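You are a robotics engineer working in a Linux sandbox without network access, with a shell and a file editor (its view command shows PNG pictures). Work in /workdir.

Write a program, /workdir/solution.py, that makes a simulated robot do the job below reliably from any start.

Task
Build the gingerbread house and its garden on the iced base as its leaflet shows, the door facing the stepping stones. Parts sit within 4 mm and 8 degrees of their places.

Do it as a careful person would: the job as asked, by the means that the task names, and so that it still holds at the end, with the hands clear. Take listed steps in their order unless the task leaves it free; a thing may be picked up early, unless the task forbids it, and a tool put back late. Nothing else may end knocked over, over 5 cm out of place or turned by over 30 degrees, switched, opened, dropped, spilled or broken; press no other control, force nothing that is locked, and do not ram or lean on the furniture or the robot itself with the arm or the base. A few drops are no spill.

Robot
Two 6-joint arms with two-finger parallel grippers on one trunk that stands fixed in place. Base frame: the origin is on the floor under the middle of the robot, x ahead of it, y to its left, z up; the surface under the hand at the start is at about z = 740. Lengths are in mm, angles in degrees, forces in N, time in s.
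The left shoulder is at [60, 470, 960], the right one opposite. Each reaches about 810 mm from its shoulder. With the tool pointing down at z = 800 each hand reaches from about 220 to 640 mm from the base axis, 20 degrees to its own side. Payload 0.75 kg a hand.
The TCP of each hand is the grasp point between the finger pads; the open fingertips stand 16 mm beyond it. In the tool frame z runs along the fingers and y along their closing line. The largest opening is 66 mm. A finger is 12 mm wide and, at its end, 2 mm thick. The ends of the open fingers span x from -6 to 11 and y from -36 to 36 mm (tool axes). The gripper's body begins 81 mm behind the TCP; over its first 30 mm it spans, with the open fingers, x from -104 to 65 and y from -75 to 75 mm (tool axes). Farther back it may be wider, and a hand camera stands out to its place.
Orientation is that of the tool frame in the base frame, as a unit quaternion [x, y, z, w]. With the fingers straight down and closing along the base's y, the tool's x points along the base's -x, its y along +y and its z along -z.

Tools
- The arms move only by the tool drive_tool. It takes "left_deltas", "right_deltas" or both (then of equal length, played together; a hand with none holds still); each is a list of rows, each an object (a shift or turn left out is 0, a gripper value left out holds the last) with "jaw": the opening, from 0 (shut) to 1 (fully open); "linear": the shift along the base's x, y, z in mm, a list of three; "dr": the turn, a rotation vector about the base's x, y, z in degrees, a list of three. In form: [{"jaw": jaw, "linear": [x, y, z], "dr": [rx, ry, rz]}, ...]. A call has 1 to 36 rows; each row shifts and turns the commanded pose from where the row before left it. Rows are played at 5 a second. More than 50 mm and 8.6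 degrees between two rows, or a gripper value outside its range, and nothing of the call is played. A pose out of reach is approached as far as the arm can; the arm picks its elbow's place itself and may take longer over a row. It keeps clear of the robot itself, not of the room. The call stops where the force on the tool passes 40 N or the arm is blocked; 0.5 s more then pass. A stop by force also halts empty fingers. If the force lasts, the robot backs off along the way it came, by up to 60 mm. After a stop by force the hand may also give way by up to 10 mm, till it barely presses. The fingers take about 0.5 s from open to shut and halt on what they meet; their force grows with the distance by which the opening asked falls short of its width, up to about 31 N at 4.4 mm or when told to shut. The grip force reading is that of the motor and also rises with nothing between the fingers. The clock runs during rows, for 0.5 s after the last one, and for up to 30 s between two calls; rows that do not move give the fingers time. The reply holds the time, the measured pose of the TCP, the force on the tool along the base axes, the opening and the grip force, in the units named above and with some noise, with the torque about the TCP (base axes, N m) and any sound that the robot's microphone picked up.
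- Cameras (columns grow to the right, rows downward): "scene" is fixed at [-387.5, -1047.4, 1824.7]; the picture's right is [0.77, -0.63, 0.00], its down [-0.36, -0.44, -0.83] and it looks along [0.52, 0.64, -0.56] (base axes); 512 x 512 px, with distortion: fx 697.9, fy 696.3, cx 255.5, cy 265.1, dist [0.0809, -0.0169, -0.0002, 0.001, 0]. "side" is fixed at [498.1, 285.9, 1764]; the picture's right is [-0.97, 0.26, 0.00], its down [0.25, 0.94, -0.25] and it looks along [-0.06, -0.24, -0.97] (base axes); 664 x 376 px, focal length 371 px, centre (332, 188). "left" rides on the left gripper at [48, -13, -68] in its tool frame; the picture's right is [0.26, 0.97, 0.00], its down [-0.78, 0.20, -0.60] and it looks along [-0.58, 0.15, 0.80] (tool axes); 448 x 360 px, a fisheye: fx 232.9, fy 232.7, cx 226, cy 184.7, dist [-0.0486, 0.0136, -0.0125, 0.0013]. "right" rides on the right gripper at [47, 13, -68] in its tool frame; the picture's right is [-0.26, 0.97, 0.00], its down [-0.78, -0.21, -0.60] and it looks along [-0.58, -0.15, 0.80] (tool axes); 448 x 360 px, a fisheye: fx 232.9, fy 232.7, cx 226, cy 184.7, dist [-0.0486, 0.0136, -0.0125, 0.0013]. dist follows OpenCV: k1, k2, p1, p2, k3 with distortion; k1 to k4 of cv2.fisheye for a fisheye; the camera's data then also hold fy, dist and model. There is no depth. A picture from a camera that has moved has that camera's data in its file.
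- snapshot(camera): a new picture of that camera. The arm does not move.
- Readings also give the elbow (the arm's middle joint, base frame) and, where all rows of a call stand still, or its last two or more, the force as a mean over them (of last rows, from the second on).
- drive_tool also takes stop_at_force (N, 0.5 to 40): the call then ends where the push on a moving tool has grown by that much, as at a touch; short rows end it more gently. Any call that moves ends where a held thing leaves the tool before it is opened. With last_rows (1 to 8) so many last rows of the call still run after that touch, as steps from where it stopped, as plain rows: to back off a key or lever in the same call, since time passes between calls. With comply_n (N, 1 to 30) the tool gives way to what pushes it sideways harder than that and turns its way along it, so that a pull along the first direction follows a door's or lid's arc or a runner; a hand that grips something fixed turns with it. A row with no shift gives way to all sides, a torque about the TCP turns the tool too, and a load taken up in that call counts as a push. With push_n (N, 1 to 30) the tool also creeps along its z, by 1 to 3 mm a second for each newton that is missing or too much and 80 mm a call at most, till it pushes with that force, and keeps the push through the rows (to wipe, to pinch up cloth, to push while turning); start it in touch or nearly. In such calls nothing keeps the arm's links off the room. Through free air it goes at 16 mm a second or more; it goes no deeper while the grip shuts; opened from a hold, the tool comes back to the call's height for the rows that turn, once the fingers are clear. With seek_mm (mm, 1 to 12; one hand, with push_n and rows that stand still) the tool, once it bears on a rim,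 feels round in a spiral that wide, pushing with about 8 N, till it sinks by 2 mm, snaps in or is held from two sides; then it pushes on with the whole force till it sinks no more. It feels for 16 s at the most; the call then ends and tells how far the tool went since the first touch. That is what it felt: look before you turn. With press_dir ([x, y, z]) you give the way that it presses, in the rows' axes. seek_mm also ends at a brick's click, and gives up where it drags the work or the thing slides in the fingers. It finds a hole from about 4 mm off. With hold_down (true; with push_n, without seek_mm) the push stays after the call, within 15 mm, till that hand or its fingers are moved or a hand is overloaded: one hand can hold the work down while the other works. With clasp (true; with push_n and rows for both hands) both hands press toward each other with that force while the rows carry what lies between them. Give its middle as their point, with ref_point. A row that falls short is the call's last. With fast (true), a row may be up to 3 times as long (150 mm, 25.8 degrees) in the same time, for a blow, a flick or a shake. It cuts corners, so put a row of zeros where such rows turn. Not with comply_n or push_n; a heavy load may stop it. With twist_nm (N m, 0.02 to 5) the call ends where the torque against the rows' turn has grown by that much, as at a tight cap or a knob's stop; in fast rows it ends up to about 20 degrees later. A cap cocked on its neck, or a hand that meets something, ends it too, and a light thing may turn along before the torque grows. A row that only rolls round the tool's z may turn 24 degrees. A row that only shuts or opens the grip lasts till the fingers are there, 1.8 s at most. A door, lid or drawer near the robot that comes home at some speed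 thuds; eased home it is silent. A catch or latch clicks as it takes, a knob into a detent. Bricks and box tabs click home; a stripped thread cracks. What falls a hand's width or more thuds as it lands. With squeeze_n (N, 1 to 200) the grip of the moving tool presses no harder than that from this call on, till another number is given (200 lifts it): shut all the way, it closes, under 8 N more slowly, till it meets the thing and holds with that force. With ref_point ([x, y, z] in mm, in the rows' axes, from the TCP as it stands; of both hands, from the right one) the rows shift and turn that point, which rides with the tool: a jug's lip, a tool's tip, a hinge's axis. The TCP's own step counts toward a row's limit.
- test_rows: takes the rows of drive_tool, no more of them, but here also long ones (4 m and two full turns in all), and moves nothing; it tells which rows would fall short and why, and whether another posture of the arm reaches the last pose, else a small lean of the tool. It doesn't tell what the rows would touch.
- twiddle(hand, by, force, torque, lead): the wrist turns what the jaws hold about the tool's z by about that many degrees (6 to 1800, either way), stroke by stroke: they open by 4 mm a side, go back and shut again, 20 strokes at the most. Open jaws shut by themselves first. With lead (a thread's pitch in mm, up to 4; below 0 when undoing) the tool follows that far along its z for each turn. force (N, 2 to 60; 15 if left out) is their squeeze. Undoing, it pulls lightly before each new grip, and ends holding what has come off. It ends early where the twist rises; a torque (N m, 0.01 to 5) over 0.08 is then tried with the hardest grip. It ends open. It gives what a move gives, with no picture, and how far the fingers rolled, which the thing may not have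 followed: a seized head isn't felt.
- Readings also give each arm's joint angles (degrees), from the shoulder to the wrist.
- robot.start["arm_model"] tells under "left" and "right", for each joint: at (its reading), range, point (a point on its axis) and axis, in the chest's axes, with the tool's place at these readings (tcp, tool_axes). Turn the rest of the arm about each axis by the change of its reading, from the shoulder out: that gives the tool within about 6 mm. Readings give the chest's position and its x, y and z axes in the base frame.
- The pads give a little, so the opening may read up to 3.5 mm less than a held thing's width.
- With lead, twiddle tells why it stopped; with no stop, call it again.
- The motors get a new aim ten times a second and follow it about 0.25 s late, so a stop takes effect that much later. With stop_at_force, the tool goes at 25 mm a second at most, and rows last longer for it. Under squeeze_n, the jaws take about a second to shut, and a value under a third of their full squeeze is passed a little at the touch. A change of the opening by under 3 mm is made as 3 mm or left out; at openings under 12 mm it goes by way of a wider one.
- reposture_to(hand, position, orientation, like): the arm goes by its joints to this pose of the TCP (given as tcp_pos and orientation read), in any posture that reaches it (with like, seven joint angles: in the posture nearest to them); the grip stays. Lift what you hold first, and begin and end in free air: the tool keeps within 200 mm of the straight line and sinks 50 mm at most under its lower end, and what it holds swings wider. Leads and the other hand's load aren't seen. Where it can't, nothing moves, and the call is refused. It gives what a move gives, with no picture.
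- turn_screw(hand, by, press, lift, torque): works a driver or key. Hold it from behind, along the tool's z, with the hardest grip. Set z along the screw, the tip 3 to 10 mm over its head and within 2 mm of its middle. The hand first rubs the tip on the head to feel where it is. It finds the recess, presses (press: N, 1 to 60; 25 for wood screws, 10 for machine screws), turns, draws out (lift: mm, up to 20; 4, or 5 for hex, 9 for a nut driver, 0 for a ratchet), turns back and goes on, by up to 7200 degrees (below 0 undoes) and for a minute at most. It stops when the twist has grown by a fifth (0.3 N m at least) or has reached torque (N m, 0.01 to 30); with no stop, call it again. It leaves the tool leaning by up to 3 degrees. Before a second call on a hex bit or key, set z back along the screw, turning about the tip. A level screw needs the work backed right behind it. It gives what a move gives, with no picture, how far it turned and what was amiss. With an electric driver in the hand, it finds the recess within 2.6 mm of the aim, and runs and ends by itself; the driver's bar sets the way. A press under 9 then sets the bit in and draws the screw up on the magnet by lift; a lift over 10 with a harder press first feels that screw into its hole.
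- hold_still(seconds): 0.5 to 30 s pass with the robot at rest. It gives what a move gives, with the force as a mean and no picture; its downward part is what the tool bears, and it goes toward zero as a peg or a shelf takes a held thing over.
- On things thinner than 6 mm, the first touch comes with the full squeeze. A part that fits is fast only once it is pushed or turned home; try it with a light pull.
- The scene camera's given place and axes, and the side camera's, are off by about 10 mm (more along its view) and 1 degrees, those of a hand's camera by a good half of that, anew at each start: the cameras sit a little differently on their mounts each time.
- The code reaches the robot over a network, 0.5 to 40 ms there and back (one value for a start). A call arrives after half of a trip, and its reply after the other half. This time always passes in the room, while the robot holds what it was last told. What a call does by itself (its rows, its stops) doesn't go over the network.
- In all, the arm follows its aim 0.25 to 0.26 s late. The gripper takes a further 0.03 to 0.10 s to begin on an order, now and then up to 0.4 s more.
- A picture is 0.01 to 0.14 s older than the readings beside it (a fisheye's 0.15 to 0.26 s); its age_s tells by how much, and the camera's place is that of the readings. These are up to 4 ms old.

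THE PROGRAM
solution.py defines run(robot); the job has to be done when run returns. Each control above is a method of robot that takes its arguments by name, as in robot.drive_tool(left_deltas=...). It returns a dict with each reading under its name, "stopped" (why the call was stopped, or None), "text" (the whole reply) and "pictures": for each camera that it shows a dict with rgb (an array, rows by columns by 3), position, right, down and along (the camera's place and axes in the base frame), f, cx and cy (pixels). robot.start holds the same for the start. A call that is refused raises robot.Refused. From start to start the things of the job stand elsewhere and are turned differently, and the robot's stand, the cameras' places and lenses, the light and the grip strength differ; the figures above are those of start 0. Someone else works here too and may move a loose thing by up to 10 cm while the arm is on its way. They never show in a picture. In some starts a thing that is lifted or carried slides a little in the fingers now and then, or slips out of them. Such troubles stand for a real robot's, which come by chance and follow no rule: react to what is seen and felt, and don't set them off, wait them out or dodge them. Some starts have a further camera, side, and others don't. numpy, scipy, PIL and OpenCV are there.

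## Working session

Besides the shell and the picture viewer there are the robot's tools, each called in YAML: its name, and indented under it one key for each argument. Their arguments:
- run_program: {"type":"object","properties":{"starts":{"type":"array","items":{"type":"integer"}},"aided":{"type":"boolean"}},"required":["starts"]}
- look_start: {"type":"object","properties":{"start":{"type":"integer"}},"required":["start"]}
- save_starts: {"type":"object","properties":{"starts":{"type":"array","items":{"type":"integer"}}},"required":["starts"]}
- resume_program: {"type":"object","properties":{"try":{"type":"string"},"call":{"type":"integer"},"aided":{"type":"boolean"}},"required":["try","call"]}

Start 0 reads:
t: 0.0
left_tcp_pos: [374.9, 182.4, 989.6]
left_orientation: [0.001, 1.0, 0.005, -0.006]
left_contact_force: [-0.5, -0.1, 1.4]
left_wrist_torque: [-0.01, -0.04, 0.0]
left_finger_gap: 66.0
left_grip_force: 0.1
left_joint angles: [42.4, 14.7, 0.0, 84.2, 0.1, 82.2, 42.2]
left_elbow: [159.2, 379.9, 1235.1]
right_tcp_pos: [324.9, -136.9, 994.0]
right_orientation: [-0.002, 1.0, -0.006, -0.004]
right_contact_force: [0.6, 0.3, 0.3]
right_wrist_torque: [0.0, 0.02, 0.01]
right_finger_gap: 66.0
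right_grip_force: 0.1
right_joint angles: [51.5, 14.2, 0.0, 83.9, 0.0, 82.8, 51.3]
right_elbow: [142.0, -367.0, 1236.1]
chest position: [0.0, -0.0, 960.2]
chest axes: [[1.0, 0.0, 0.0], [0.0, 1.0, 0.0], [0.0, 0.0, 1.0]]
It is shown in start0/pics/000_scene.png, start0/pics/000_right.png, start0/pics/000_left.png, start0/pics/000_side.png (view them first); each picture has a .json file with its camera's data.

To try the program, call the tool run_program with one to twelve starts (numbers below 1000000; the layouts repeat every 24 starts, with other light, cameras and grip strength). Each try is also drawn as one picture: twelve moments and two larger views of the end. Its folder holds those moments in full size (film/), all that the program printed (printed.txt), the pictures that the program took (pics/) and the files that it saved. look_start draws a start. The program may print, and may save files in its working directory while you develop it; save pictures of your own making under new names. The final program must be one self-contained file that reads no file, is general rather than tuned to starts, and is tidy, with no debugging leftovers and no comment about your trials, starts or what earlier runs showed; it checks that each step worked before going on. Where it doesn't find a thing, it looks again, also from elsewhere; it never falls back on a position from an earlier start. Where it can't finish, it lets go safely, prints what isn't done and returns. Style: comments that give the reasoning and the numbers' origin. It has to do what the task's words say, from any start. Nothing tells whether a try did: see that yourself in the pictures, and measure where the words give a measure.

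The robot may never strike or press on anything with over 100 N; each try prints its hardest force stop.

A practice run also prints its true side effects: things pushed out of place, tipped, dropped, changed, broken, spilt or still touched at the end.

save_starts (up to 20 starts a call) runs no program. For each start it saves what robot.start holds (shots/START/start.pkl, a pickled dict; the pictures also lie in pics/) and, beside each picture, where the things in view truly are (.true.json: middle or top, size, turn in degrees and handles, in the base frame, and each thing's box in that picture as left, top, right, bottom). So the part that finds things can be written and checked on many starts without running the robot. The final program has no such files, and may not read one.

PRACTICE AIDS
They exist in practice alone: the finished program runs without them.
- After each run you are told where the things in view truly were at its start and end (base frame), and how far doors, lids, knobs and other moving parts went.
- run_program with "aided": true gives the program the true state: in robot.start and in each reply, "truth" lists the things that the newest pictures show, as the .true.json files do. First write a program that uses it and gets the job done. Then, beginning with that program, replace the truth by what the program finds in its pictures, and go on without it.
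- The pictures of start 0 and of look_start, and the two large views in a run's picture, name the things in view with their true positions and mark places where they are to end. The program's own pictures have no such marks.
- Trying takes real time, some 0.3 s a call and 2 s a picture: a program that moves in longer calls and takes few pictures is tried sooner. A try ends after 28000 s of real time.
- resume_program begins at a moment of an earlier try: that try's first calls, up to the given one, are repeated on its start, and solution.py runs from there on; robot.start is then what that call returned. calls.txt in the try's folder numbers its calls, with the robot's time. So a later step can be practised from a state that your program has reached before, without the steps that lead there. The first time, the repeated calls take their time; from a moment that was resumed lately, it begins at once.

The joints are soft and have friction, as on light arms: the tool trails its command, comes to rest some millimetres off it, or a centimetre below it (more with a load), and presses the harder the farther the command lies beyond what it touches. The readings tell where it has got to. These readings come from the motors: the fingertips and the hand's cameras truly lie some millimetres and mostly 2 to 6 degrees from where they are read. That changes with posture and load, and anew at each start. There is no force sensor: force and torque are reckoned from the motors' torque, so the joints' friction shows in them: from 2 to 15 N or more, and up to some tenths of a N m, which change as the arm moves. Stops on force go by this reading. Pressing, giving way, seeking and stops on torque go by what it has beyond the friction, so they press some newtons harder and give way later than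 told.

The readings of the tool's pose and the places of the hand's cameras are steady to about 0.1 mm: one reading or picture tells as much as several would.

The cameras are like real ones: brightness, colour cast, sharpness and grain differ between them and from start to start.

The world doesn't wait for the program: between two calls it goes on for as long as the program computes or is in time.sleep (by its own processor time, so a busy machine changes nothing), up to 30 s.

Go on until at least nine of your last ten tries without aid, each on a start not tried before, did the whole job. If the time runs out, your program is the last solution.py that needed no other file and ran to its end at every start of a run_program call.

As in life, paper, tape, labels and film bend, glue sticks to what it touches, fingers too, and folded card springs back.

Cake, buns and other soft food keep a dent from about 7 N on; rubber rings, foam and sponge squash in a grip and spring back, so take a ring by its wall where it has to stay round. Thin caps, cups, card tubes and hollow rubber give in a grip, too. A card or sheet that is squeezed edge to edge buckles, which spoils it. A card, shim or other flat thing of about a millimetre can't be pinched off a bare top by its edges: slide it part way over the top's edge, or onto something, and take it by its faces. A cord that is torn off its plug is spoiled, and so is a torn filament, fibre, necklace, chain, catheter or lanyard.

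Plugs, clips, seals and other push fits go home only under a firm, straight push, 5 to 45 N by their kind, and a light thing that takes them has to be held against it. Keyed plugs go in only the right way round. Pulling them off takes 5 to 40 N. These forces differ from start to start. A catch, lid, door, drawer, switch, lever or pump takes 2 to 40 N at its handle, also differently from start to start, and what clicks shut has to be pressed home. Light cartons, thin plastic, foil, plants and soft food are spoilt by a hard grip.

```bash
cd /workdir; ls -laR . | head -50; cat start0/pics/*.json; nproc; free -g; python3 -c "import cv2, numpy, scipy; print(cv2.__version__, numpy.__version__, scipy.__version__)"
```

```text
.:
total 16
drwxr-xr-x  4 agent agent 4096 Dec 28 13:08 .
drwxr-xr-x 22 root  root  4096 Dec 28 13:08 ..
drwxr-xr-x  2 agent agent 4096 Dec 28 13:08 pics
drwxr-xr-x  3 agent agent 4096 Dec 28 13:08 start0

./pics:
total 8
drwxr-xr-x 2 agent agent 4096 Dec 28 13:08 .
drwxr-xr-x 4 agent agent 4096 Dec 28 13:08 ..

./start0:
total 12
drwxr-xr-x 3 agent agent 4096 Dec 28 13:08 .
drwxr-xr-x 4 agent agent 4096 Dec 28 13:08 ..
drwxr-xr-x 2 agent agent 4096 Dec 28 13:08 pics

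./start0/pics:
total 1348
drwxr-xr-x 2 agent agent   4096 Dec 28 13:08 .
drwxr-xr-x 3 agent agent   4096 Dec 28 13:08 ..
-rw-r--r-- 1 agent agent    272 Jan  1  1970 000_left.json
-rw-r--r-- 1 agent agent 270213 Jan  1  1970 000_left.png
-rw-r--r-- 1 agent agent    276 Jan  1  1970 000_right.json
-rw-r--r-- 1 agent agent 234469 Jan  1  1970 000_right.png
-rw-r--r-- 1 agent agent    276 Jan  1  1970 000_scene.json
-rw-r--r-- 1 agent agent 435716 Jan  1  1970 000_scene.png
-rw-r--r-- 1 agent agent    194 Jan  1  1970 000_side.json
-rw-r--r-- 1 agent agent 408510 Jan  1  1970 000_side.png
{"position": [328.3, 168.8, 1057.6], "right": [-0.2533, 0.9673, 0.0129], "down": [0.7837, 0.1973, 0.589], "along": [0.5672, 0.1593, -0.8081], "f": 232.9, "cx": 226.0, "cy": 184.7, "fy": 232.7, "dist": [-0.0486, 0.0136, -0.0125, 0.0013], "model": "fisheye", "age_s": 0.204}{"position": [278.0, -124.2, 1062.8], "right": [0.2528, 0.9675, -0.0142], "down": [0.7815, -0.1955, 0.5926], "along": [0.5705, -0.1608, -0.8054], "f": 232.9, "cx": 226.0, "cy": 184.7, "fy": 232.7, "dist": [-0.0486, 0.0136, -0.0125, 0.0013], "model": "fisheye", "age_s": 0.227}{"position": [-387.5, -1047.4, 1824.7], "right": [0.7736, -0.6337, 0.0], "down": [-0.3572, -0.4361, -0.826], "along": [0.5234, 0.6389, -0.5637], "f": 697.9, "cx": 255.5, "cy": 265.1, "fy": 696.3, "dist": [0.0809, -0.0169, -0.0002, 0.001, 0], "model": "radial", "age_s": 0.024}{"position": [498.1, 285.9, 1764.0], "right": [-0.9656, 0.2599, 0.0], "down": [0.252, 0.9359, -0.246], "along": [-0.0639, -0.2375, -0.9693], "f": 371.2, "cx": 332.0, "cy": 188.0, "age_s": 0.014}2
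               total        used        free      shared  buff/cache   available
Mem:               3           0           3           0           0           3
Swap:              0           0           0
4.12.0 2.3.5 1.16.1
```

View /workdir/start0/pics/000_scene.png

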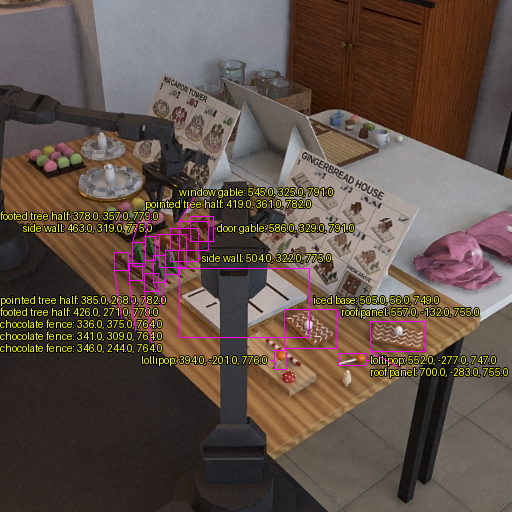

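View /workdir/start0/pics/000_right.png

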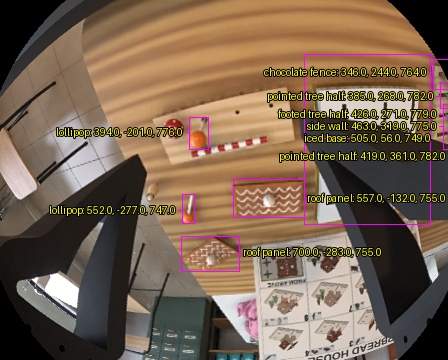

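View /workdir/start0/pics/000_left.png

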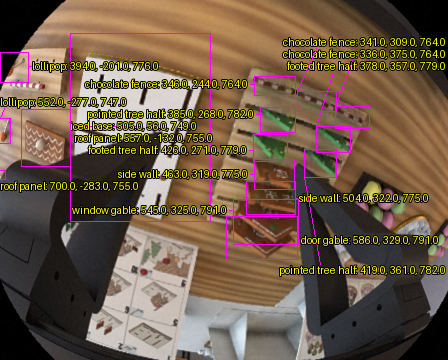

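View /workdir/start0/pics/000_side.png

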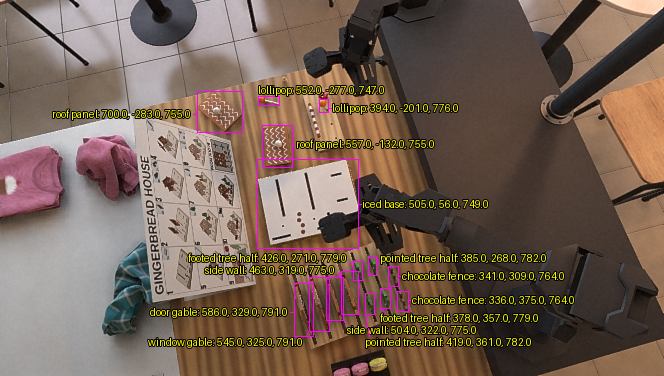

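save_starts:
  starts: [0,1,2,3,4,5,6,7,8,9,10,11]

```text
shots/0: start.pkl, pics/000_scene.true.json, pics/000_right.true.json, pics/000_left.true.json, pics/000_side.true.json
shots/1: start.pkl, pics/000_scene.true.json, pics/000_right.true.json, pics/000_left.true.json, pics/000_side.true.json
shots/2: start.pkl, pics/000_scene.true.json, pics/000_right.true.json, pics/000_left.true.json, pics/000_side.true.json
shots/3: start.pkl, pics/000_scene.true.json, pics/000_right.true.json, pics/000_left.true.json, pics/000_side.true.json
shots/4: start.pkl, pics/000_scene.true.json, pics/000_right.true.json, pics/000_left.true.json, pics/000_side.true.json
shots/5: start.pkl, pics/000_scene.true.json, pics/000_right.true.json, pics/000_left.true.json, pics/000_side.true.json
shots/6: start.pkl, pics/000_scene.true.json, pics/000_right.true.json, pics/000_left.true.json, pics/000_side.true.json
shots/7: start.pkl, pics/000_scene.true.json, pics/000_right.true.json, pics/000_left.true.json, pics/000_side.true.json
shots/8: start.pkl, pics/000_scene.true.json, pics/000_right.true.json, pics/000_left.true.json, pics/000_side.true.json
shots/9: start.pkl, pics/000_scene.true.json, pics/000_right.true.json, pics/000_left.true.json, pics/000_side.true.json
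shots/10: start.pkl, pics/000_scene.true.json, pics/000_right.true.json, pics/000_left.true.json, pics/000_side.true.json
shots/11: start.pkl, pics/000_scene.true.json, pics/000_right.true.json, pics/000_left.true.json, pics/000_side.true.json
```

```bash
cd /workdir; ls shots/0 shots/0/pics; cat shots/0/pics/000_side.true.json; echo; python3 -c "
import pickle
d=pickle.load(open('shots/0/start.pkl','rb'))
for k,v in d.items():
    if k=='pictures':
        for c,p in v.items(): print(c,{a:(b if a!='rgb' else b.shape) for a,b in p.items()})
    else: print(k,v)
"
```

```text
shots/0:
pics
start.pkl

shots/0/pics:
000_left.json
000_left.png
000_left.true.json
000_right.json
000_right.png
000_right.true.json
000_scene.json
000_scene.png
000_scene.true.json
000_side.json
000_side.png
000_side.true.json
{"time_s": 0.0, "things": [{"name": "iced base", "centre": [505.0, 56.0, 749.0], "size": [268.0, 200.0, 18.0], "yaw": 179.0, "tilt": 0, "foot_top_z": [740.0, 758.0], "box": [257, 159, 358, 248]}, {"name": "side wall", "centre": [463.0, 319.0, 775.0], "size": [108.0, 7.0, 60.0], "yaw": -86.0, "tilt": 0, "foot_top_z": [745.0, 805.0], "box": [341, 271, 358, 314]}, {"name": "footed tree half", "centre": [378.0, 357.0, 779.0], "size": [52.0, 6.0, 67.0], "yaw": -86.0, "tilt": 0, "foot_top_z": [745.0, 812.0], "box": [380, 288, 390, 308]}, {"name": "pointed tree half", "centre": [385.0, 268.0, 782.0], "size": [52.0, 6.0, 74.0], "yaw": -86.0, "tilt": 0, "foot_top_z": [745.0, 819.0], "box": [368, 256, 376, 275]}, {"name": "side wall", "centre": [504.0, 322.0, 775.0], "size": [108.0, 7.0, 60.0], "yaw": -86.0, "tilt": 0, "foot_top_z": [745.0, 805.0], "box": [326, 277, 343, 320]}, {"name": "footed tree half", "centre": [426.0, 271.0, 779.0], "size": [52.0, 6.0, 67.0], "yaw": -86.0, "tilt":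 0, "foot_top_z": [745.0, 812.0], "box": [353, 261, 362, 280]}, {"name": "pointed tree half", "centre": [419.0, 361.0, 782.0], "size": [52.0, 6.0, 74.0], "yaw": -86.0, "tilt": 0, "foot_top_z": [745.0, 819.0], "box": [365, 293, 374, 314]}, {"name": "door gable", "centre": [586.0, 329.0, 791.0], "size": [135.0, 7.0, 90.0], "yaw": -86.0, "tilt": 0, "foot_top_z": [745.0, 836.0], "box": [294, 283, 313, 336]}, {"name": "window gable", "centre": [545.0, 325.0, 791.0], "size": [135.0, 7.0, 90.0], "yaw": -86.0, "tilt": 0, "foot_top_z": [745.0, 836.0], "box": [309, 277, 329, 331]}, {"name": "chocolate fence", "centre": [336.0, 375.0, 764.0], "size": [50.0, 6.0, 38.0], "yaw": -86.0, "tilt": 0, "foot_top_z": [745.0, 783.0], "box": [397, 291, 408, 311]}, {"name": "chocolate fence", "centre": [341.0, 309.0, 764.0], "size": [50.0, 6.0, 38.0], "yaw": -86.0, "tilt": 0, "foot_top_z": [745.0, 783.0], "box": [388, 266, 398, 286]}, {"name": "chocolate fence", "centre": [346.0, 244.0, 764.0], "size": [50.0, 6.0, 38.0], "yaw": -86.0, "tilt": 0, "foot_top_z": [745.0, 783.0]}, {"name": "lollipop", "centre": [394.0, -201.0, 776.0], "size": [23.0, 23.0, 63.0], "yaw": -178.0, "tilt": 19, "foot_top_z": [741.0, 811.0], "box": [319, 99, 328, 112]}, {"name": "roof panel", "centre": [557.0, -132.0, 755.0], "size": [73.0, 120.0, 31.0], "yaw": -6.0, "tilt": 0, "foot_top_z": [740.0, 771.0], "box": [262, 125, 292, 167]}, {"name": "lollipop", "centre": [552.0, -277.0, 747.0], "size": [23.0, 23.0, 63.0], "yaw": 61.0, "tilt": 80, "foot_top_z": [728.0, 767.0], "box": [258, 96, 279, 105]}, {"name": "roof panel", "centre": [700.0, -283.0, 755.0], "size": [73.0, 120.0, 31.0], "yaw": -146.0, "tilt": 0, "foot_top_z": [740.0, 771.0], "box": [197, 91, 242, 132]}]}
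stopped None
text t: 0.0
left_tcp_pos: [374.9, 182.4, 989.6]
left_orientation: [0.001, 1.0, 0.005, -0.006]
left_contact_force: [-0.5, -0.1, 1.4]
left_wrist_torque: [-0.01, -0.04, 0.0]
left_finger_gap: 66.0
left_grip_force: 0.1
left_joint angles: [42.4, 14.7, 0.0, 84.2, 0.1, 82.2, 42.2]
left_elbow: [159.2, 379.9, 1235.1]
right_tcp_pos: [324.9, -136.9, 994.0]
right_orientation: [-0.002, 1.0, -0.006, -0.004]
right_contact_force: [0.6, 0.3, 0.3]
right_wrist_torque: [0.0, 0.02, 0.01]
right_finger_gap: 66.0
right_grip_force: 0.1
right_joint angles: [51.5, 14.2, 0.0, 83.9, 0.0, 82.8, 51.3]
right_elbow: [142.0, -367.0, 1236.1]
chest position: [0.0, -0.0, 960.2]
chest axes: [[1.0, 0.0, 0.0], [0.0, 1.0, 0.0], [0.0, 0.0, 1.0]]
t 0.0
left_tcp_pos [374.9, 182.4, 989.6]
left_orientation [0.001, 1.0, 0.005, -0.006]
left_contact_force [-0.5, -0.1, 1.4]
left_wrist_torque [-0.01, -0.04, 0.0]
left_finger_gap 66.0
left_grip_force 0.1
left_joint angles [42.4, 14.7, 0.0, 84.2, 0.1, 82.2, 42.2]
left_elbow [159.2, 379.9, 1235.1]
right_tcp_pos [324.9, -136.9, 994.0]
right_orientation [-0.002, 1.0, -0.006, -0.004]
right_contact_force [0.6, 0.3, 0.3]
right_wrist_torque [0.0, 0.02, 0.01]
right_finger_gap 66.0
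right_grip_force 0.1
right_joint angles [51.5, 14.2, 0.0, 83.9, 0.0, 82.8, 51.3]
right_elbow [142.0, -367.0, 1236.1]
chest position [0.0, -0.0, 960.2]
chest axes [[1.0, 0.0, 0.0], [0.0, 1.0, 0.0], [0.0, 0.0, 1.0]]
scene {'position': array([ -387.5, -1047.4,  1824.7]), 'right': array([ 0.7736, -0.6337,  0.    ]), 'down': array([-0.3572, -0.4361, -0.826 ]), 'along': array([ 0.5234,  0.6389, -0.5637]), 'f': 697.9, 'cx': 255.5, 'cy': 265.1, 'fy': 696.3, 'dist': array([ 0.0809, -0.0169, -0.0002,  0.001 ,  0.    ]), 'model': 'radial', 'age_s': 0.024, 'rgb': (512, 512, 3)}
right {'position': array([ 278. , -124.2, 1062.8]), 'right': array([ 0.2528,  0.9675, -0.0142]), 'down': array([ 0.7815, -0.1955,  0.5926]), 'along': array([ 0.5705, -0.1608, -0.8054]), 'f': 232.9, 'cx': 226.0, 'cy': 184.7, 'fy': 232.7, 'dist': array([-0.0486,  0.0136, -0.0125,  0.0013]), 'model': 'fisheye', 'age_s': 0.227, 'rgb': (360, 448, 3)}
left {'position': array([ 328.3,  168.8, 1057.6]), 'right': array([-0.2533,  0.9673,  0.0129]), 'down': array([0.7837, 0.1973, 0.589 ]), 'along': array([ 0.5672,  0.1593, -0.8081]), 'f': 232.9, 'cx': 226.0, 'cy': 184.7, 'fy': 232.7, 'dist': array([-0.0486,  0.0136, -0.0125,  0.0013]), 'model': 'fisheye', 'age_s': 0.204, 'rgb': (360, 448, 3)}
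side {'position': array([ 498.1,  285.9, 1764. ]), 'right': array([-0.9656,  0.2599,  0.    ]), 'down': array([ 0.252 ,  0.9359, -0.246 ]), 'along': array([-0.0639, -0.2375, -0.9693]), 'f': 371.2, 'cx': 332.0, 'cy': 188.0, 'age_s': 0.014, 'rgb': (376, 664, 3)}
arm_model {'left': {'at': [42.37, 14.66, 0.0, 84.18, 0.07, 82.17, 42.17], 'range': [[-175.0, 175.0], [-104.0, 70.0], [0.0, 0.0], [2.0, 178.0], [-175.0, 175.0], [-105.0, 126.0], [-175.0, 175.0]], 'point': [[60.0, 470.0, -48.0], [60.0, 470.0, 0.0], [60.0, 470.0, 0.0], [158.7, 380.0, 275.2], [304.7, 246.8, 244.4], [377.7, 180.2, 229.1], [376.2, 181.4, 124.3]], 'axis': [[0.0, 0.0, -1.0], [0.6739, 0.7388, 0.0], [0.0, 0.0, 0.0], [0.6739, 0.7388, 0.0], [-0.73, 0.6659, 0.1536], [0.6738, 0.7389, -0.0012], [0.0138, -0.011, 0.9998]], 'slides': [False, False, False, False, False, False, False], 'tcp': [375.0, 182.4, 29.4], 'tool_axes': [[-0.9999, 0.0025, 0.013], [0.0026, 0.9999, 0.0109], [-0.013, 0.011, -0.9999]]}, 'right': {'at': [51.51, 14.25, 0.0, 83.87, 0.03, 82.75, 51.27], 'range': [[-175.0, 175.0], [-104.0, 70.0], [0.0, 0.0], [2.0, 178.0], [-175.0, 175.0], [-105.0, 126.0], [-175.0, 175.0]], 'point': [[60.0, -470.0, -48.0], [60.0, -470.0, 0.0], [60.0, -470.0, 0.0], [141.9, -367.0, 276.1], [265.1, -212.1, 247.9], [326.7, -134.6, 233.8], [325.7, -135.8, 129.0]], 'axis': [[0.0, 0.0, 1.0], [-0.7827, 0.6224, 0.0], [0.0, 0.0, 0.0], [-0.7827, 0.6224, 0.0], [0.6161, 0.7749, -0.1412], [-0.7827, 0.6224, 0.0005], [-0.0098, -0.0116, -0.9999]], 'slides': [False, False, False, False, False, False, False], 'tcp': [324.8, -136.9, 34.0], 'tool_axes': [[-1.0, -0.0033, 0.0091], [-0.0034, 0.9999, -0.0116], [-0.009, -0.0116, -0.9999]]}}
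```

save_starts:
  starts: [12,13,14,15,16,17,18,19,20,21,22,23]

```text
shots/12: start.pkl, pics/000_scene.true.json, pics/000_right.true.json, pics/000_left.true.json, pics/000_side.true.json
shots/13: start.pkl, pics/000_scene.true.json, pics/000_right.true.json, pics/000_left.true.json, pics/000_side.true.json
shots/14: start.pkl, pics/000_scene.true.json, pics/000_right.true.json, pics/000_left.true.json, pics/000_side.true.json
shots/15: start.pkl, pics/000_scene.true.json, pics/000_right.true.json, pics/000_left.true.json, pics/000_side.true.json
shots/16: start.pkl, pics/000_scene.true.json, pics/000_right.true.json, pics/000_left.true.json, pics/000_side.true.json
shots/17: start.pkl, pics/000_scene.true.json, pics/000_right.true.json, pics/000_left.true.json, pics/000_side.true.json
shots/18: start.pkl, pics/000_scene.true.json, pics/000_right.true.json, pics/000_left.true.json, pics/000_side.true.json
shots/19: start.pkl, pics/000_scene.true.json, pics/000_right.true.json, pics/000_left.true.json, pics/000_side.true.json
shots/20: start.pkl, pics/000_scene.true.json, pics/000_right.true.json, pics/000_left.true.json, pics/000_side.true.json
shots/21: start.pkl, pics/000_scene.true.json, pics/000_right.true.json, pics/000_left.true.json, pics/000_side.true.json
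shots/22: start.pkl, pics/000_scene.true.json, pics/000_right.true.json, pics/000_left.true.json, pics/000_side.true.json
shots/23: start.pkl, pics/000_scene.true.json, pics/000_right.true.json, pics/000_left.true.json, pics/000_side.true.json
```

```bash
cd /workdir; mkdir -p tmp; cat > tmp/lst.py <<'E'
import json,glob,pickle
for s in range(24):
    th={}
    for f in glob.glob(f'shots/{s}/pics/*.true.json'):
        for t in json.load(open(f))['things']:
            th[(t['name'],tuple(t['centre']))]=t
    d=pickle.load(open(f'shots/{s}/start.pkl','rb'))
    print('==',s,list(d['pictures']),d['left_tcp_pos'],d['right_tcp_pos'],d['chest position'], d['arm_model']['left']['point'][1])
    for k in sorted(th):
        t=th[k]; print('  ',t['name'],t['centre'],t['size'],t['yaw'],t['tilt'],t['foot_top_z'],[ (a,b) for a,b in t.items() if a not in('name','centre','size','yaw','tilt','foot_top_z','box')])
E
python3 tmp/lst.py | head -150
```

```text
== 0 ['scene', 'right', 'left', 'side'] [374.9, 182.4, 989.6] [324.9, -136.9, 994.0] [0.0, -0.0, 960.2] [60.0, 470.0, 0.0]
   chocolate fence [336.0, 375.0, 764.0] [50.0, 6.0, 38.0] -86.0 0 [745.0, 783.0] []
   chocolate fence [341.0, 309.0, 764.0] [50.0, 6.0, 38.0] -86.0 0 [745.0, 783.0] []
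   chocolate fence [346.0, 244.0, 764.0] [50.0, 6.0, 38.0] -86.0 0 [745.0, 783.0] []
   door gable [586.0, 329.0, 791.0] [135.0, 7.0, 90.0] -86.0 0 [745.0, 836.0] []
   footed tree half [378.0, 357.0, 779.0] [52.0, 6.0, 67.0] -86.0 0 [745.0, 812.0] []
   footed tree half [426.0, 271.0, 779.0] [52.0, 6.0, 67.0] -86.0 0 [745.0, 812.0] []
   iced base [505.0, 56.0, 749.0] [268.0, 200.0, 18.0] 179.0 0 [740.0, 758.0] []
   lollipop [394.0, -201.0, 776.0] [23.0, 23.0, 63.0] -178.0 19 [741.0, 811.0] []
   lollipop [552.0, -277.0, 747.0] [23.0, 23.0, 63.0] 61.0 80 [728.0, 767.0] []
   pointed tree half [385.0, 268.0, 782.0] [52.0, 6.0, 74.0] -86.0 0 [745.0, 819.0] []
   pointed tree half [419.0, 361.0, 782.0] [52.0, 6.0, 74.0] -86.0 0 [745.0, 819.0] []
   roof panel [557.0, -132.0, 755.0] [73.0, 120.0, 31.0] -6.0 0 [740.0, 771.0] []
   roof panel [700.0, -283.0, 755.0] [73.0, 120.0, 31.0] -146.0 0 [740.0, 771.0] []
   side wall [463.0, 319.0, 775.0] [108.0, 7.0, 60.0] -86.0 0 [745.0, 805.0] []
   side wall [504.0, 322.0, 775.0] [108.0, 7.0, 60.0] -86.0 0 [745.0, 805.0] []
   window gable [545.0, 325.0, 791.0] [135.0, 7.0, 90.0] -86.0 0 [745.0, 836.0] []
== 1 ['scene', 'right', 'left', 'side'] [321.7, 266.4, 1079.3] [350.5, -38.5, 993.7] [-0.0, -0.0, 959.8] [60.0, 470.0, 0.0]
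   chocolate fence [371.0, 245.0, 764.0] [50.0, 6.0, 38.0] -91.0 0 [745.0, 783.0] []
   chocolate fence [372.0, 311.0, 764.0] [50.0, 6.0, 38.0] -91.0 0 [745.0, 783.0] []
   chocolate fence [372.0, 377.0, 764.0] [50.0, 6.0, 38.0] -91.0 0 [745.0, 783.0] []
   door gable [618.0, 309.0, 791.0] [135.0, 7.0, 90.0] -91.0 0 [745.0, 836.0] []
   footed tree half [413.0, 356.0, 779.0] [52.0, 6.0, 67.0] -91.0 0 [745.0, 812.0] []
   footed tree half [453.0, 265.0, 779.0] [52.0, 6.0, 67.0] -91.0 0 [745.0, 812.0] []
   iced base [556.0, 67.0, 749.0] [268.0, 200.0, 18.0] 174.0 0 [740.0, 758.0] []
   lollipop [308.0, -15.0, 747.0] [23.0, 23.0, 63.0] 91.0 80 [728.0, 767.0] []
   lollipop [375.0, -121.0, 747.0] [23.0, 23.0, 63.0] 175.0 80 [728.0, 767.0] []
   pointed tree half [412.0, 266.0, 782.0] [52.0, 6.0, 74.0] -91.0 0 [745.0, 819.0] []
   pointed tree half [454.0, 355.0, 782.0] [52.0, 6.0, 74.0] -91.0 0 [745.0, 819.0] []
   roof panel [223.0, -213.0, 755.0] [73.0, 120.0, 31.0] -25.0 0 [740.0, 771.0] []
   roof panel [768.0, -276.0, 755.0] [73.0, 120.0, 31.0] -113.0 0 [740.0, 771.0] []
   side wall [495.0, 310.0, 775.0] [108.0, 7.0, 60.0] -91.0 0 [745.0, 805.0] []
   side wall [536.0, 310.0, 775.0] [108.0, 7.0, 60.0] -91.0 0 [745.0, 805.0] []
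   window gable [577.0, 309.0, 791.0] [135.0, 7.0, 90.0] -91.0 0 [745.0, 836.0] []
== 2 ['scene', 'right', 'left', 'side'] [368.2, 195.1, 1035.7] [346.2, -68.2, 1009.5] [0.1, 0.1, 960.0] [60.0, 470.0, 0.0]
   chocolate fence [340.0, 382.0, 764.0] [50.0, 6.0, 38.0] -89.0 0 [745.0, 783.0] []
   chocolate fence [341.0, 316.0, 764.0] [50.0, 6.0, 38.0] -89.0 0 [745.0, 783.0] []
   chocolate fence [342.0, 250.0, 764.0] [50.0, 6.0, 38.0] -89.0 0 [745.0, 783.0] []
   door gable [587.0, 320.0, 791.0] [135.0, 7.0, 90.0] -89.0 0 [745.0, 836.0] []
   footed tree half [382.0, 362.0, 779.0] [52.0, 6.0, 67.0] -89.0 0 [745.0, 812.0] []
   footed tree half [424.0, 273.0, 779.0] [52.0, 6.0, 67.0] -89.0 0 [745.0, 812.0] []
   iced base [472.0, 41.0, 749.0] [268.0, 200.0, 18.0] 86.0 0 [740.0, 758.0] []
   lollipop [632.0, -54.0, 747.0] [23.0, 23.0, 63.0] -4.0 80 [728.0, 767.0] []
   lollipop [747.0, -249.0, 747.0] [23.0, 23.0, 63.0] -103.0 80 [728.0, 767.0] []
   pointed tree half [383.0, 272.0, 782.0] [52.0, 6.0, 74.0] -89.0 0 [745.0, 819.0] []
   pointed tree half [423.0, 363.0, 782.0] [52.0, 6.0, 74.0] -89.0 0 [745.0, 819.0] []
   roof panel [555.0, -223.0, 755.0] [73.0, 120.0, 31.0] -10.0 0 [740.0, 771.0] []
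   roof panel [658.0, -200.0, 755.0] [73.0, 120.0, 31.0] 0.0 0 [740.0, 771.0] []
   side wall [464.0, 318.0, 775.0] [108.0, 7.0, 60.0] -89.0 0 [745.0, 805.0] []
   side wall [505.0, 319.0, 775.0] [108.0, 7.0, 60.0] -89.0 0 [745.0, 805.0] []
   window gable [546.0, 319.0, 791.0] [135.0, 7.0, 90.0] -89.0 0 [745.0, 836.0] []
== 3 ['scene', 'right', 'left', 'side'] [335.9, 249.2, 1029.7] [338.6, -95.4, 992.6] [0.0, -0.1, 960.0] [60.0, 470.0, 0.0]
   chocolate fence [342.0, 381.0, 764.0] [50.0, 6.0, 38.0] -89.0 0 [745.0, 783.0] []
   chocolate fence [344.0, 315.0, 764.0] [50.0, 6.0, 38.0] -89.0 0 [745.0, 783.0] []
   chocolate fence [345.0, 249.0, 764.0] [50.0, 6.0, 38.0] -89.0 0 [745.0, 783.0] []
   door gable [590.0, 321.0, 791.0] [135.0, 7.0, 90.0] -89.0 0 [745.0, 836.0] []
   footed tree half [384.0, 361.0, 779.0] [52.0, 6.0, 67.0] -89.0 0 [745.0, 812.0] []
   footed tree half [427.0, 272.0, 779.0] [52.0, 6.0, 67.0] -89.0 0 [745.0, 812.0] []
   iced base [449.0, 77.0, 749.0] [268.0, 200.0, 18.0] 180.0 0 [740.0, 758.0] []
   lollipop [281.0, -287.0, 747.0] [23.0, 23.0, 63.0] 37.0 80 [728.0, 767.0] []
   lollipop [361.0, -136.0, 747.0] [23.0, 23.0, 63.0] 164.0 80 [728.0, 767.0] []
   pointed tree half [386.0, 271.0, 782.0] [52.0, 6.0, 74.0] -89.0 0 [745.0, 819.0] []
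   pointed tree half [425.0, 362.0, 782.0] [52.0, 6.0, 74.0] -89.0 0 [745.0, 819.0] []
   roof panel [554.0, -166.0, 755.0] [73.0, 120.0, 31.0] 14.0 0 [740.0, 771.0] []
   roof panel [731.0, -183.0, 755.0] [73.0, 120.0, 31.0] -8.0 0 [740.0, 771.0] []
   side wall [467.0, 318.0, 775.0] [108.0, 7.0, 60.0] -89.0 0 [745.0, 805.0] []
   side wall [508.0, 319.0, 775.0] [108.0, 7.0, 60.0] -89.0 0 [745.0, 805.0] []
   window gable [549.0, 320.0, 791.0] [135.0, 7.0, 90.0] -89.0 0 [745.0, 836.0] []
== 4 ['scene', 'right', 'left', 'side'] [399.3, 264.0, 1044.3] [348.2, -56.0, 1037.3] [-0.1, 0.1, 960.0] [60.0, 470.0, 0.0]
   chocolate fence [405.0, 364.0, 764.0] [50.0, 6.0, 38.0] -81.0 0 [745.0, 783.0] []
   chocolate fence [415.0, 299.0, 764.0] [50.0, 6.0, 38.0] -81.0 0 [745.0, 783.0] []
   chocolate fence [425.0, 234.0, 764.0] [50.0, 6.0, 38.0] -81.0 0 [745.0, 783.0] []
   door gable [658.0, 336.0, 791.0] [135.0, 7.0, 90.0] -81.0 0 [745.0, 836.0] []
   footed tree half [449.0, 350.0, 779.0] [52.0, 6.0, 67.0] -81.0 0 [745.0, 812.0] []
   footed tree half [503.0, 267.0, 779.0] [52.0, 6.0, 67.0] -81.0 0 [745.0, 812.0] []
   iced base [506.0, 42.0, 749.0] [268.0, 200.0, 18.0] 92.0 0 [740.0, 758.0] []
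   lollipop [324.0, -1.0, 747.0] [23.0, 23.0, 63.0] 147.0 80 [728.0, 767.0] []
   lollipop [680.0, -104.0, 747.0] [23.0, 23.0, 63.0] -105.0 80 [728.0, 767.0] []
   pointed tree half [462.0, 261.0, 782.0] [52.0, 6.0, 74.0] -81.0 0 [745.0, 819.0] []
   pointed tree half [489.0, 356.0, 782.0] [52.0, 6.0, 74.0] -81.0 0 [745.0, 819.0] []
   roof panel [547.0, -183.0, 755.0] [73.0, 120.0, 31.0] -24.0 0 [740.0, 771.0] []
   roof panel [658.0, -200.0, 755.0] [73.0, 120.0, 31.0] 0.0 0 [740.0, 771.0] []
   side wall [536.0, 318.0, 775.0] [108.0, 7.0, 60.0] -81.0 0 [745.0, 805.0] []
   side wall [577.0, 324.0, 775.0] [108.0, 7.0, 60.0] -81.0 0 [745.0, 805.0] []
   window gable [617.0, 330.0, 791.0] [135.0, 7.0, 90.0] -81.0 0 [745.0, 836.0] []
== 5 ['scene', 'right', 'left', 'side'] [354.7, 221.6, 1045.7] [285.1, -42.3, 1045.2] [0.0, 0.1, 960.0] [60.0, 470.0, 0.0]
   chocolate fence [362.0, 432.0, 764.0] [50.0, 6.0, 38.0] -90.0 0 [745.0, 783.0] []
   chocolate fence [363.0, 300.0, 764.0] [50.0, 6.0, 38.0] -90.0 0 [745.0, 783.0] []
   chocolate fence [363.0, 366.0, 764.0] [50.0, 6.0, 38.0] -90.0 0 [745.0, 783.0] []
   door gable [609.0, 368.0, 791.0] [135.0, 7.0, 90.0] -90.0 0 [745.0, 836.0] []
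   footed tree half [403.0, 411.0, 779.0] [52.0, 6.0, 67.0] -90.0 0 [745.0, 812.0] []
   footed tree half [445.0, 322.0, 779.0] [52.0, 6.0, 67.0] -90.0 0 [745.0, 812.0] []
   iced base [544.0, 73.0, 749.0] [268.0, 200.0, 18.0] -89.0 0 [740.0, 758.0] []
   lollipop [368.0, 126.0, 747.0] [23.0, 23.0, 63.0] 61.0 80 [728.0, 767.0] []
   lollipop [402.0, 184.0, 747.0] [23.0, 23.0, 63.0] -169.0 80 [728.0, 767.0] []
   pointed tree half [404.0, 321.0, 782.0] [52.0, 6.0, 74.0] -90.0 0 [745.0, 819.0] []
   pointed tree half [444.0, 412.0, 782.0] [52.0, 6.0, 74.0] -90.0 0 [745.0, 819.0] []
   roof panel [553.0, -154.0, 755.0] [73.0, 120.0, 31.0] 2.0 0 [740.0, 771.0] []
   roof panel [675.0, -192.0, 755.0] [73.0, 120.0, 31.0] 6.0 0 [740.0, 771.0] []
   side wall [486.0, 367.0, 775.0] [108.0, 7.0, 60.0] -90.0 0 [745.0, 805.0] []
   side wall [527.0, 367.0, 775.0] [108.0, 7.0, 60.0] -90.0 0 [745.0, 805.0] []
   window gable [568.0, 368.0, 791.0] [135.0, 7.0, 90.0] -90.0 0 [745.0, 836.0] []
== 6 ['scene', 'right', 'left', 'side'] [343.9, 237.5, 1053.8] [334.3, -111.3, 1033.6] [-0.0, 0.0, 960.1] [60.0, 470.0, 0.0]
   chocolate fence [335.0, 285.0, 764.0] [50.0, 6.0, 38.0] -94.0 0 [745.0, 783.0] []
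   chocolate fence [339.0, 351.0, 764.0] [50.0, 6.0, 38.0] -94.0 0 [745.0, 783.0] []
   chocolate fence [343.0, 416.0, 764.0] [50.0, 6.0, 38.0] -94.0 0 [745.0, 783.0] []
   door gable [584.0, 334.0, 791.0] [135.0, 7.0, 90.0] -94.0 0 [745.0, 836.0] []
   footed tree half [383.0, 393.0, 779.0] [52.0, 6.0, 67.0] -94.0 0 [745.0, 812.0] []
   footed tree half [418.0, 300.0, 779.0] [52.0, 6.0, 67.0] -94.0 0 [745.0, 812.0] []
   iced base [509.0, 30.0, 749.0] [268.0, 200.0, 18.0] -94.0 0 [740.0, 758.0] []
   lollipop [325.0, -135.0, 747.0] [23.0, 23.0, 63.0] 176.0 80 [728.0, 767.0] []
   lollipop [582.0, -364.0, 741.0] [23.0, 23.0, 63.0] 166.0 59 [712.0, 769.0] []
   pointed tree half [377.0, 303.0, 782.0] [52.0, 6.0, 74.0] -94.0 0 [745.0, 819.0] []
   pointed tree half [424.0, 390.0, 782.0] [52.0, 6.0, 74.0] -94.0 0 [745.0, 819.0] []
   roof panel [578.0, -215.0, 755.0] [73.0, 120.0, 31.0] -5.0 0 [740.0, 771.0] []
   roof panel [722.0, -279.0, 755.0] [73.0, 120.0, 31.0] -111.0 0 [740.0, 771.0] []
   side wall [462.0, 342.0, 775.0] [108.0, 7.0, 60.0] -94.0 0 [745.0, 805.0] []
   side wall [503.0, 339.0, 775.0] [108.0, 7.0, 60.0] -94.0 0 [745.0, 805.0] []
   window gable [544.0, 337.0, 791.0] [135.0, 7.0, 90.0] -94.0 0 [745.0, 836.0] []
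== 7 ['scene', 'right', 'left', 'side'] [414.7, 768.6, 981.7] [328.2, -129.0, 1056.6] [-0.1, 0.0, 960.1] [60.0, 470.0, 0.0]
   chocolate fence [438.0, 334.0, 764.0] [50.0, 6.0, 38.0] -81.0 0 [745.0, 783.0] []
   chocolate fence [448.0, 269.0, 764.0] [50.0, 6.0, 38.0] -81.0 0 [745.0, 783.0] []
   chocolate fence [458.0, 204.0, 764.0] [50.0, 6.0, 38.0] -81.0 0 [745.0, 783.0] []
   door gable [691.0, 306.0, 791.0] [135.0, 7.0, 90.0] -81.0 0 [745.0, 836.0] []
   footed tree half [482.0, 319.0, 779.0] [52.0, 6.0, 67.0] -81.0 0 [745.0, 812.0] []
   footed tree half [536.0, 237.0, 779.0] [52.0, 6.0, 67.0] -81.0 0 [745.0, 812.0] []
   iced base [552.0, -20.0, 749.0] [268.0, 200.0, 18.0] 22.0 0 [740.0, 758.0] []
   lollipop [322.0, -270.0, 747.0] [23.0, 23.0, 63.0] 114.0 80 [728.0, 767.0] []
   lollipop [590.0, -344.0, 747.0] [23.0, 23.0, 63.0] 9.0 80 [728.0, 767.0] []
   pointed tree half [496.0, 230.0, 782.0] [52.0, 6.0, 74.0] -81.0 0 [745.0, 819.0] []
   pointed tree half [522.0, 326.0, 782.0] [52.0, 6.0, 74.0] -81.0 0 [745.0, 819.0] []
   roof panel [615.0, -239.0, 755.0] [73.0, 120.0, 31.0] 0.0 0 [740.0, 771.0] []
   roof panel [708.0, -266.0, 755.0] [73.0, 120.0, 31.0] -1.0 0 [740.0, 771.0] []
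   side wall [570.0, 287.0, 775.0] [108.0, 7.0, 60.0] -81.0 0 [745.0, 805.0] []
   side wall [610.0, 294.0, 775.0] [108.0, 7.0, 60.0] -81.0 0 [745.0, 805.0] []
   window gable [651.0, 300.0, 791.0] [135.0, 7.0, 90.0] -81.0 0 [745.0, 836.0] []
== 8 ['scene', 'right', 'left', 'side'] [332.1, 120.0, 1005.4] [369.1, -194.5, 1032.0] [0.0, 0.0, 960.1] [60.0, 470.0, 0.0]
   chocolate fence [415.0, 251.0, 764.0] [50.0, 6.0, 38.0] -89.0 0 [745.0, 783.0] []
   chocolate fence [416.0, 185.0, 764.0] [50.0, 6.0, 38.0] -89.0 0 [745.0, 783.0] []
   chocolate fence [417.0, 119.0, 764.0] [50.0, 6.0, 38.0] -89.0 0 [745.0, 783.0] []
   door gable [662.0, 189.0, 791.0] [135.0, 7.0, 90.0] -89.0 0 [745.0, 836.0] []
   footed tree half [456.0, 231.0, 779.0] [52.0, 6.0, 67.0] -89.0 0 [745.0, 812.0] []
   footed tree half [498.0, 141.0, 779.0] [52.0, 6.0, 67.0] -89.0 0 [745.0, 812.0] []
   iced base [552.0, -70.0, 749.0] [268.0, 200.0, 18.0] -90.0 0 [740.0, 758.0] []
   lollipop [336.0, -193.0, 748.0] [23.0, 23.0, 63.0] -59.0 80 [731.0, 764.0] []
   lollipop [568.0, -312.0, 747.0] [23.0, 23.0, 63.0] 21.0 80 [728.0, 767.0] []
   pointed tree half [457.0, 141.0, 782.0] [52.0, 6.0, 74.0] -89.0 0 [745.0, 819.0] []
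   pointed tree half [497.0, 231.0, 782.0] [52.0, 6.0, 74.0] -89.0 0 [745.0, 819.0] []
   roof panel [334.0, -48.0, 755.0] [73.0, 120.0, 31.0] 63.0 0 [740.0, 771.0] []
   roof panel [675.0, -340.0, 755.0] [73.0, 120.0, 31.0] 12.0 0 [740.0, 771.0] []Traceback (most recent call last):
  File "/workdir/tmp/lst.py", line 10, in <module>
    t=th[k]; print('  ',t['name'],t['centre'],t['size'],t['yaw'],t['tilt'],t['foot_top_z'],[ (a,b) for a,b in t.items() if a not in('name','centre','size','yaw','tilt','foot_top_z','box')])
             ~~~~~^^^^^^^^^^^^^^^^^^^^^^^^^^^^^^^^^^^^^^^^^^^^^^^^^^^^^^^^^^^^^^^^^^^^^^^^^^^^^^^^^^^^^^^^^^^^^^^^^^^^^^^^^^^^^^^^^^^^^^^^^^^^^^^^^^^^^^^^^^^^^^^^^^^^^^^^^^^^^^^^^^^^^^^^^^^
BrokenPipeError: [Errno 32] Broken pipe
```

```bash
cd /workdir; python3 -c "
from PIL import Image
for c,k in (('scene',2),('left',3),('right',3),('side',2)):
    im=Image.open(f'shots/0/pics/000_{c}.png'); im.resize((im.width*k,im.height*k),Image.LANCZOS).save(f'tmp/s0_{c}.png')
"
```

```text
(no output)
```

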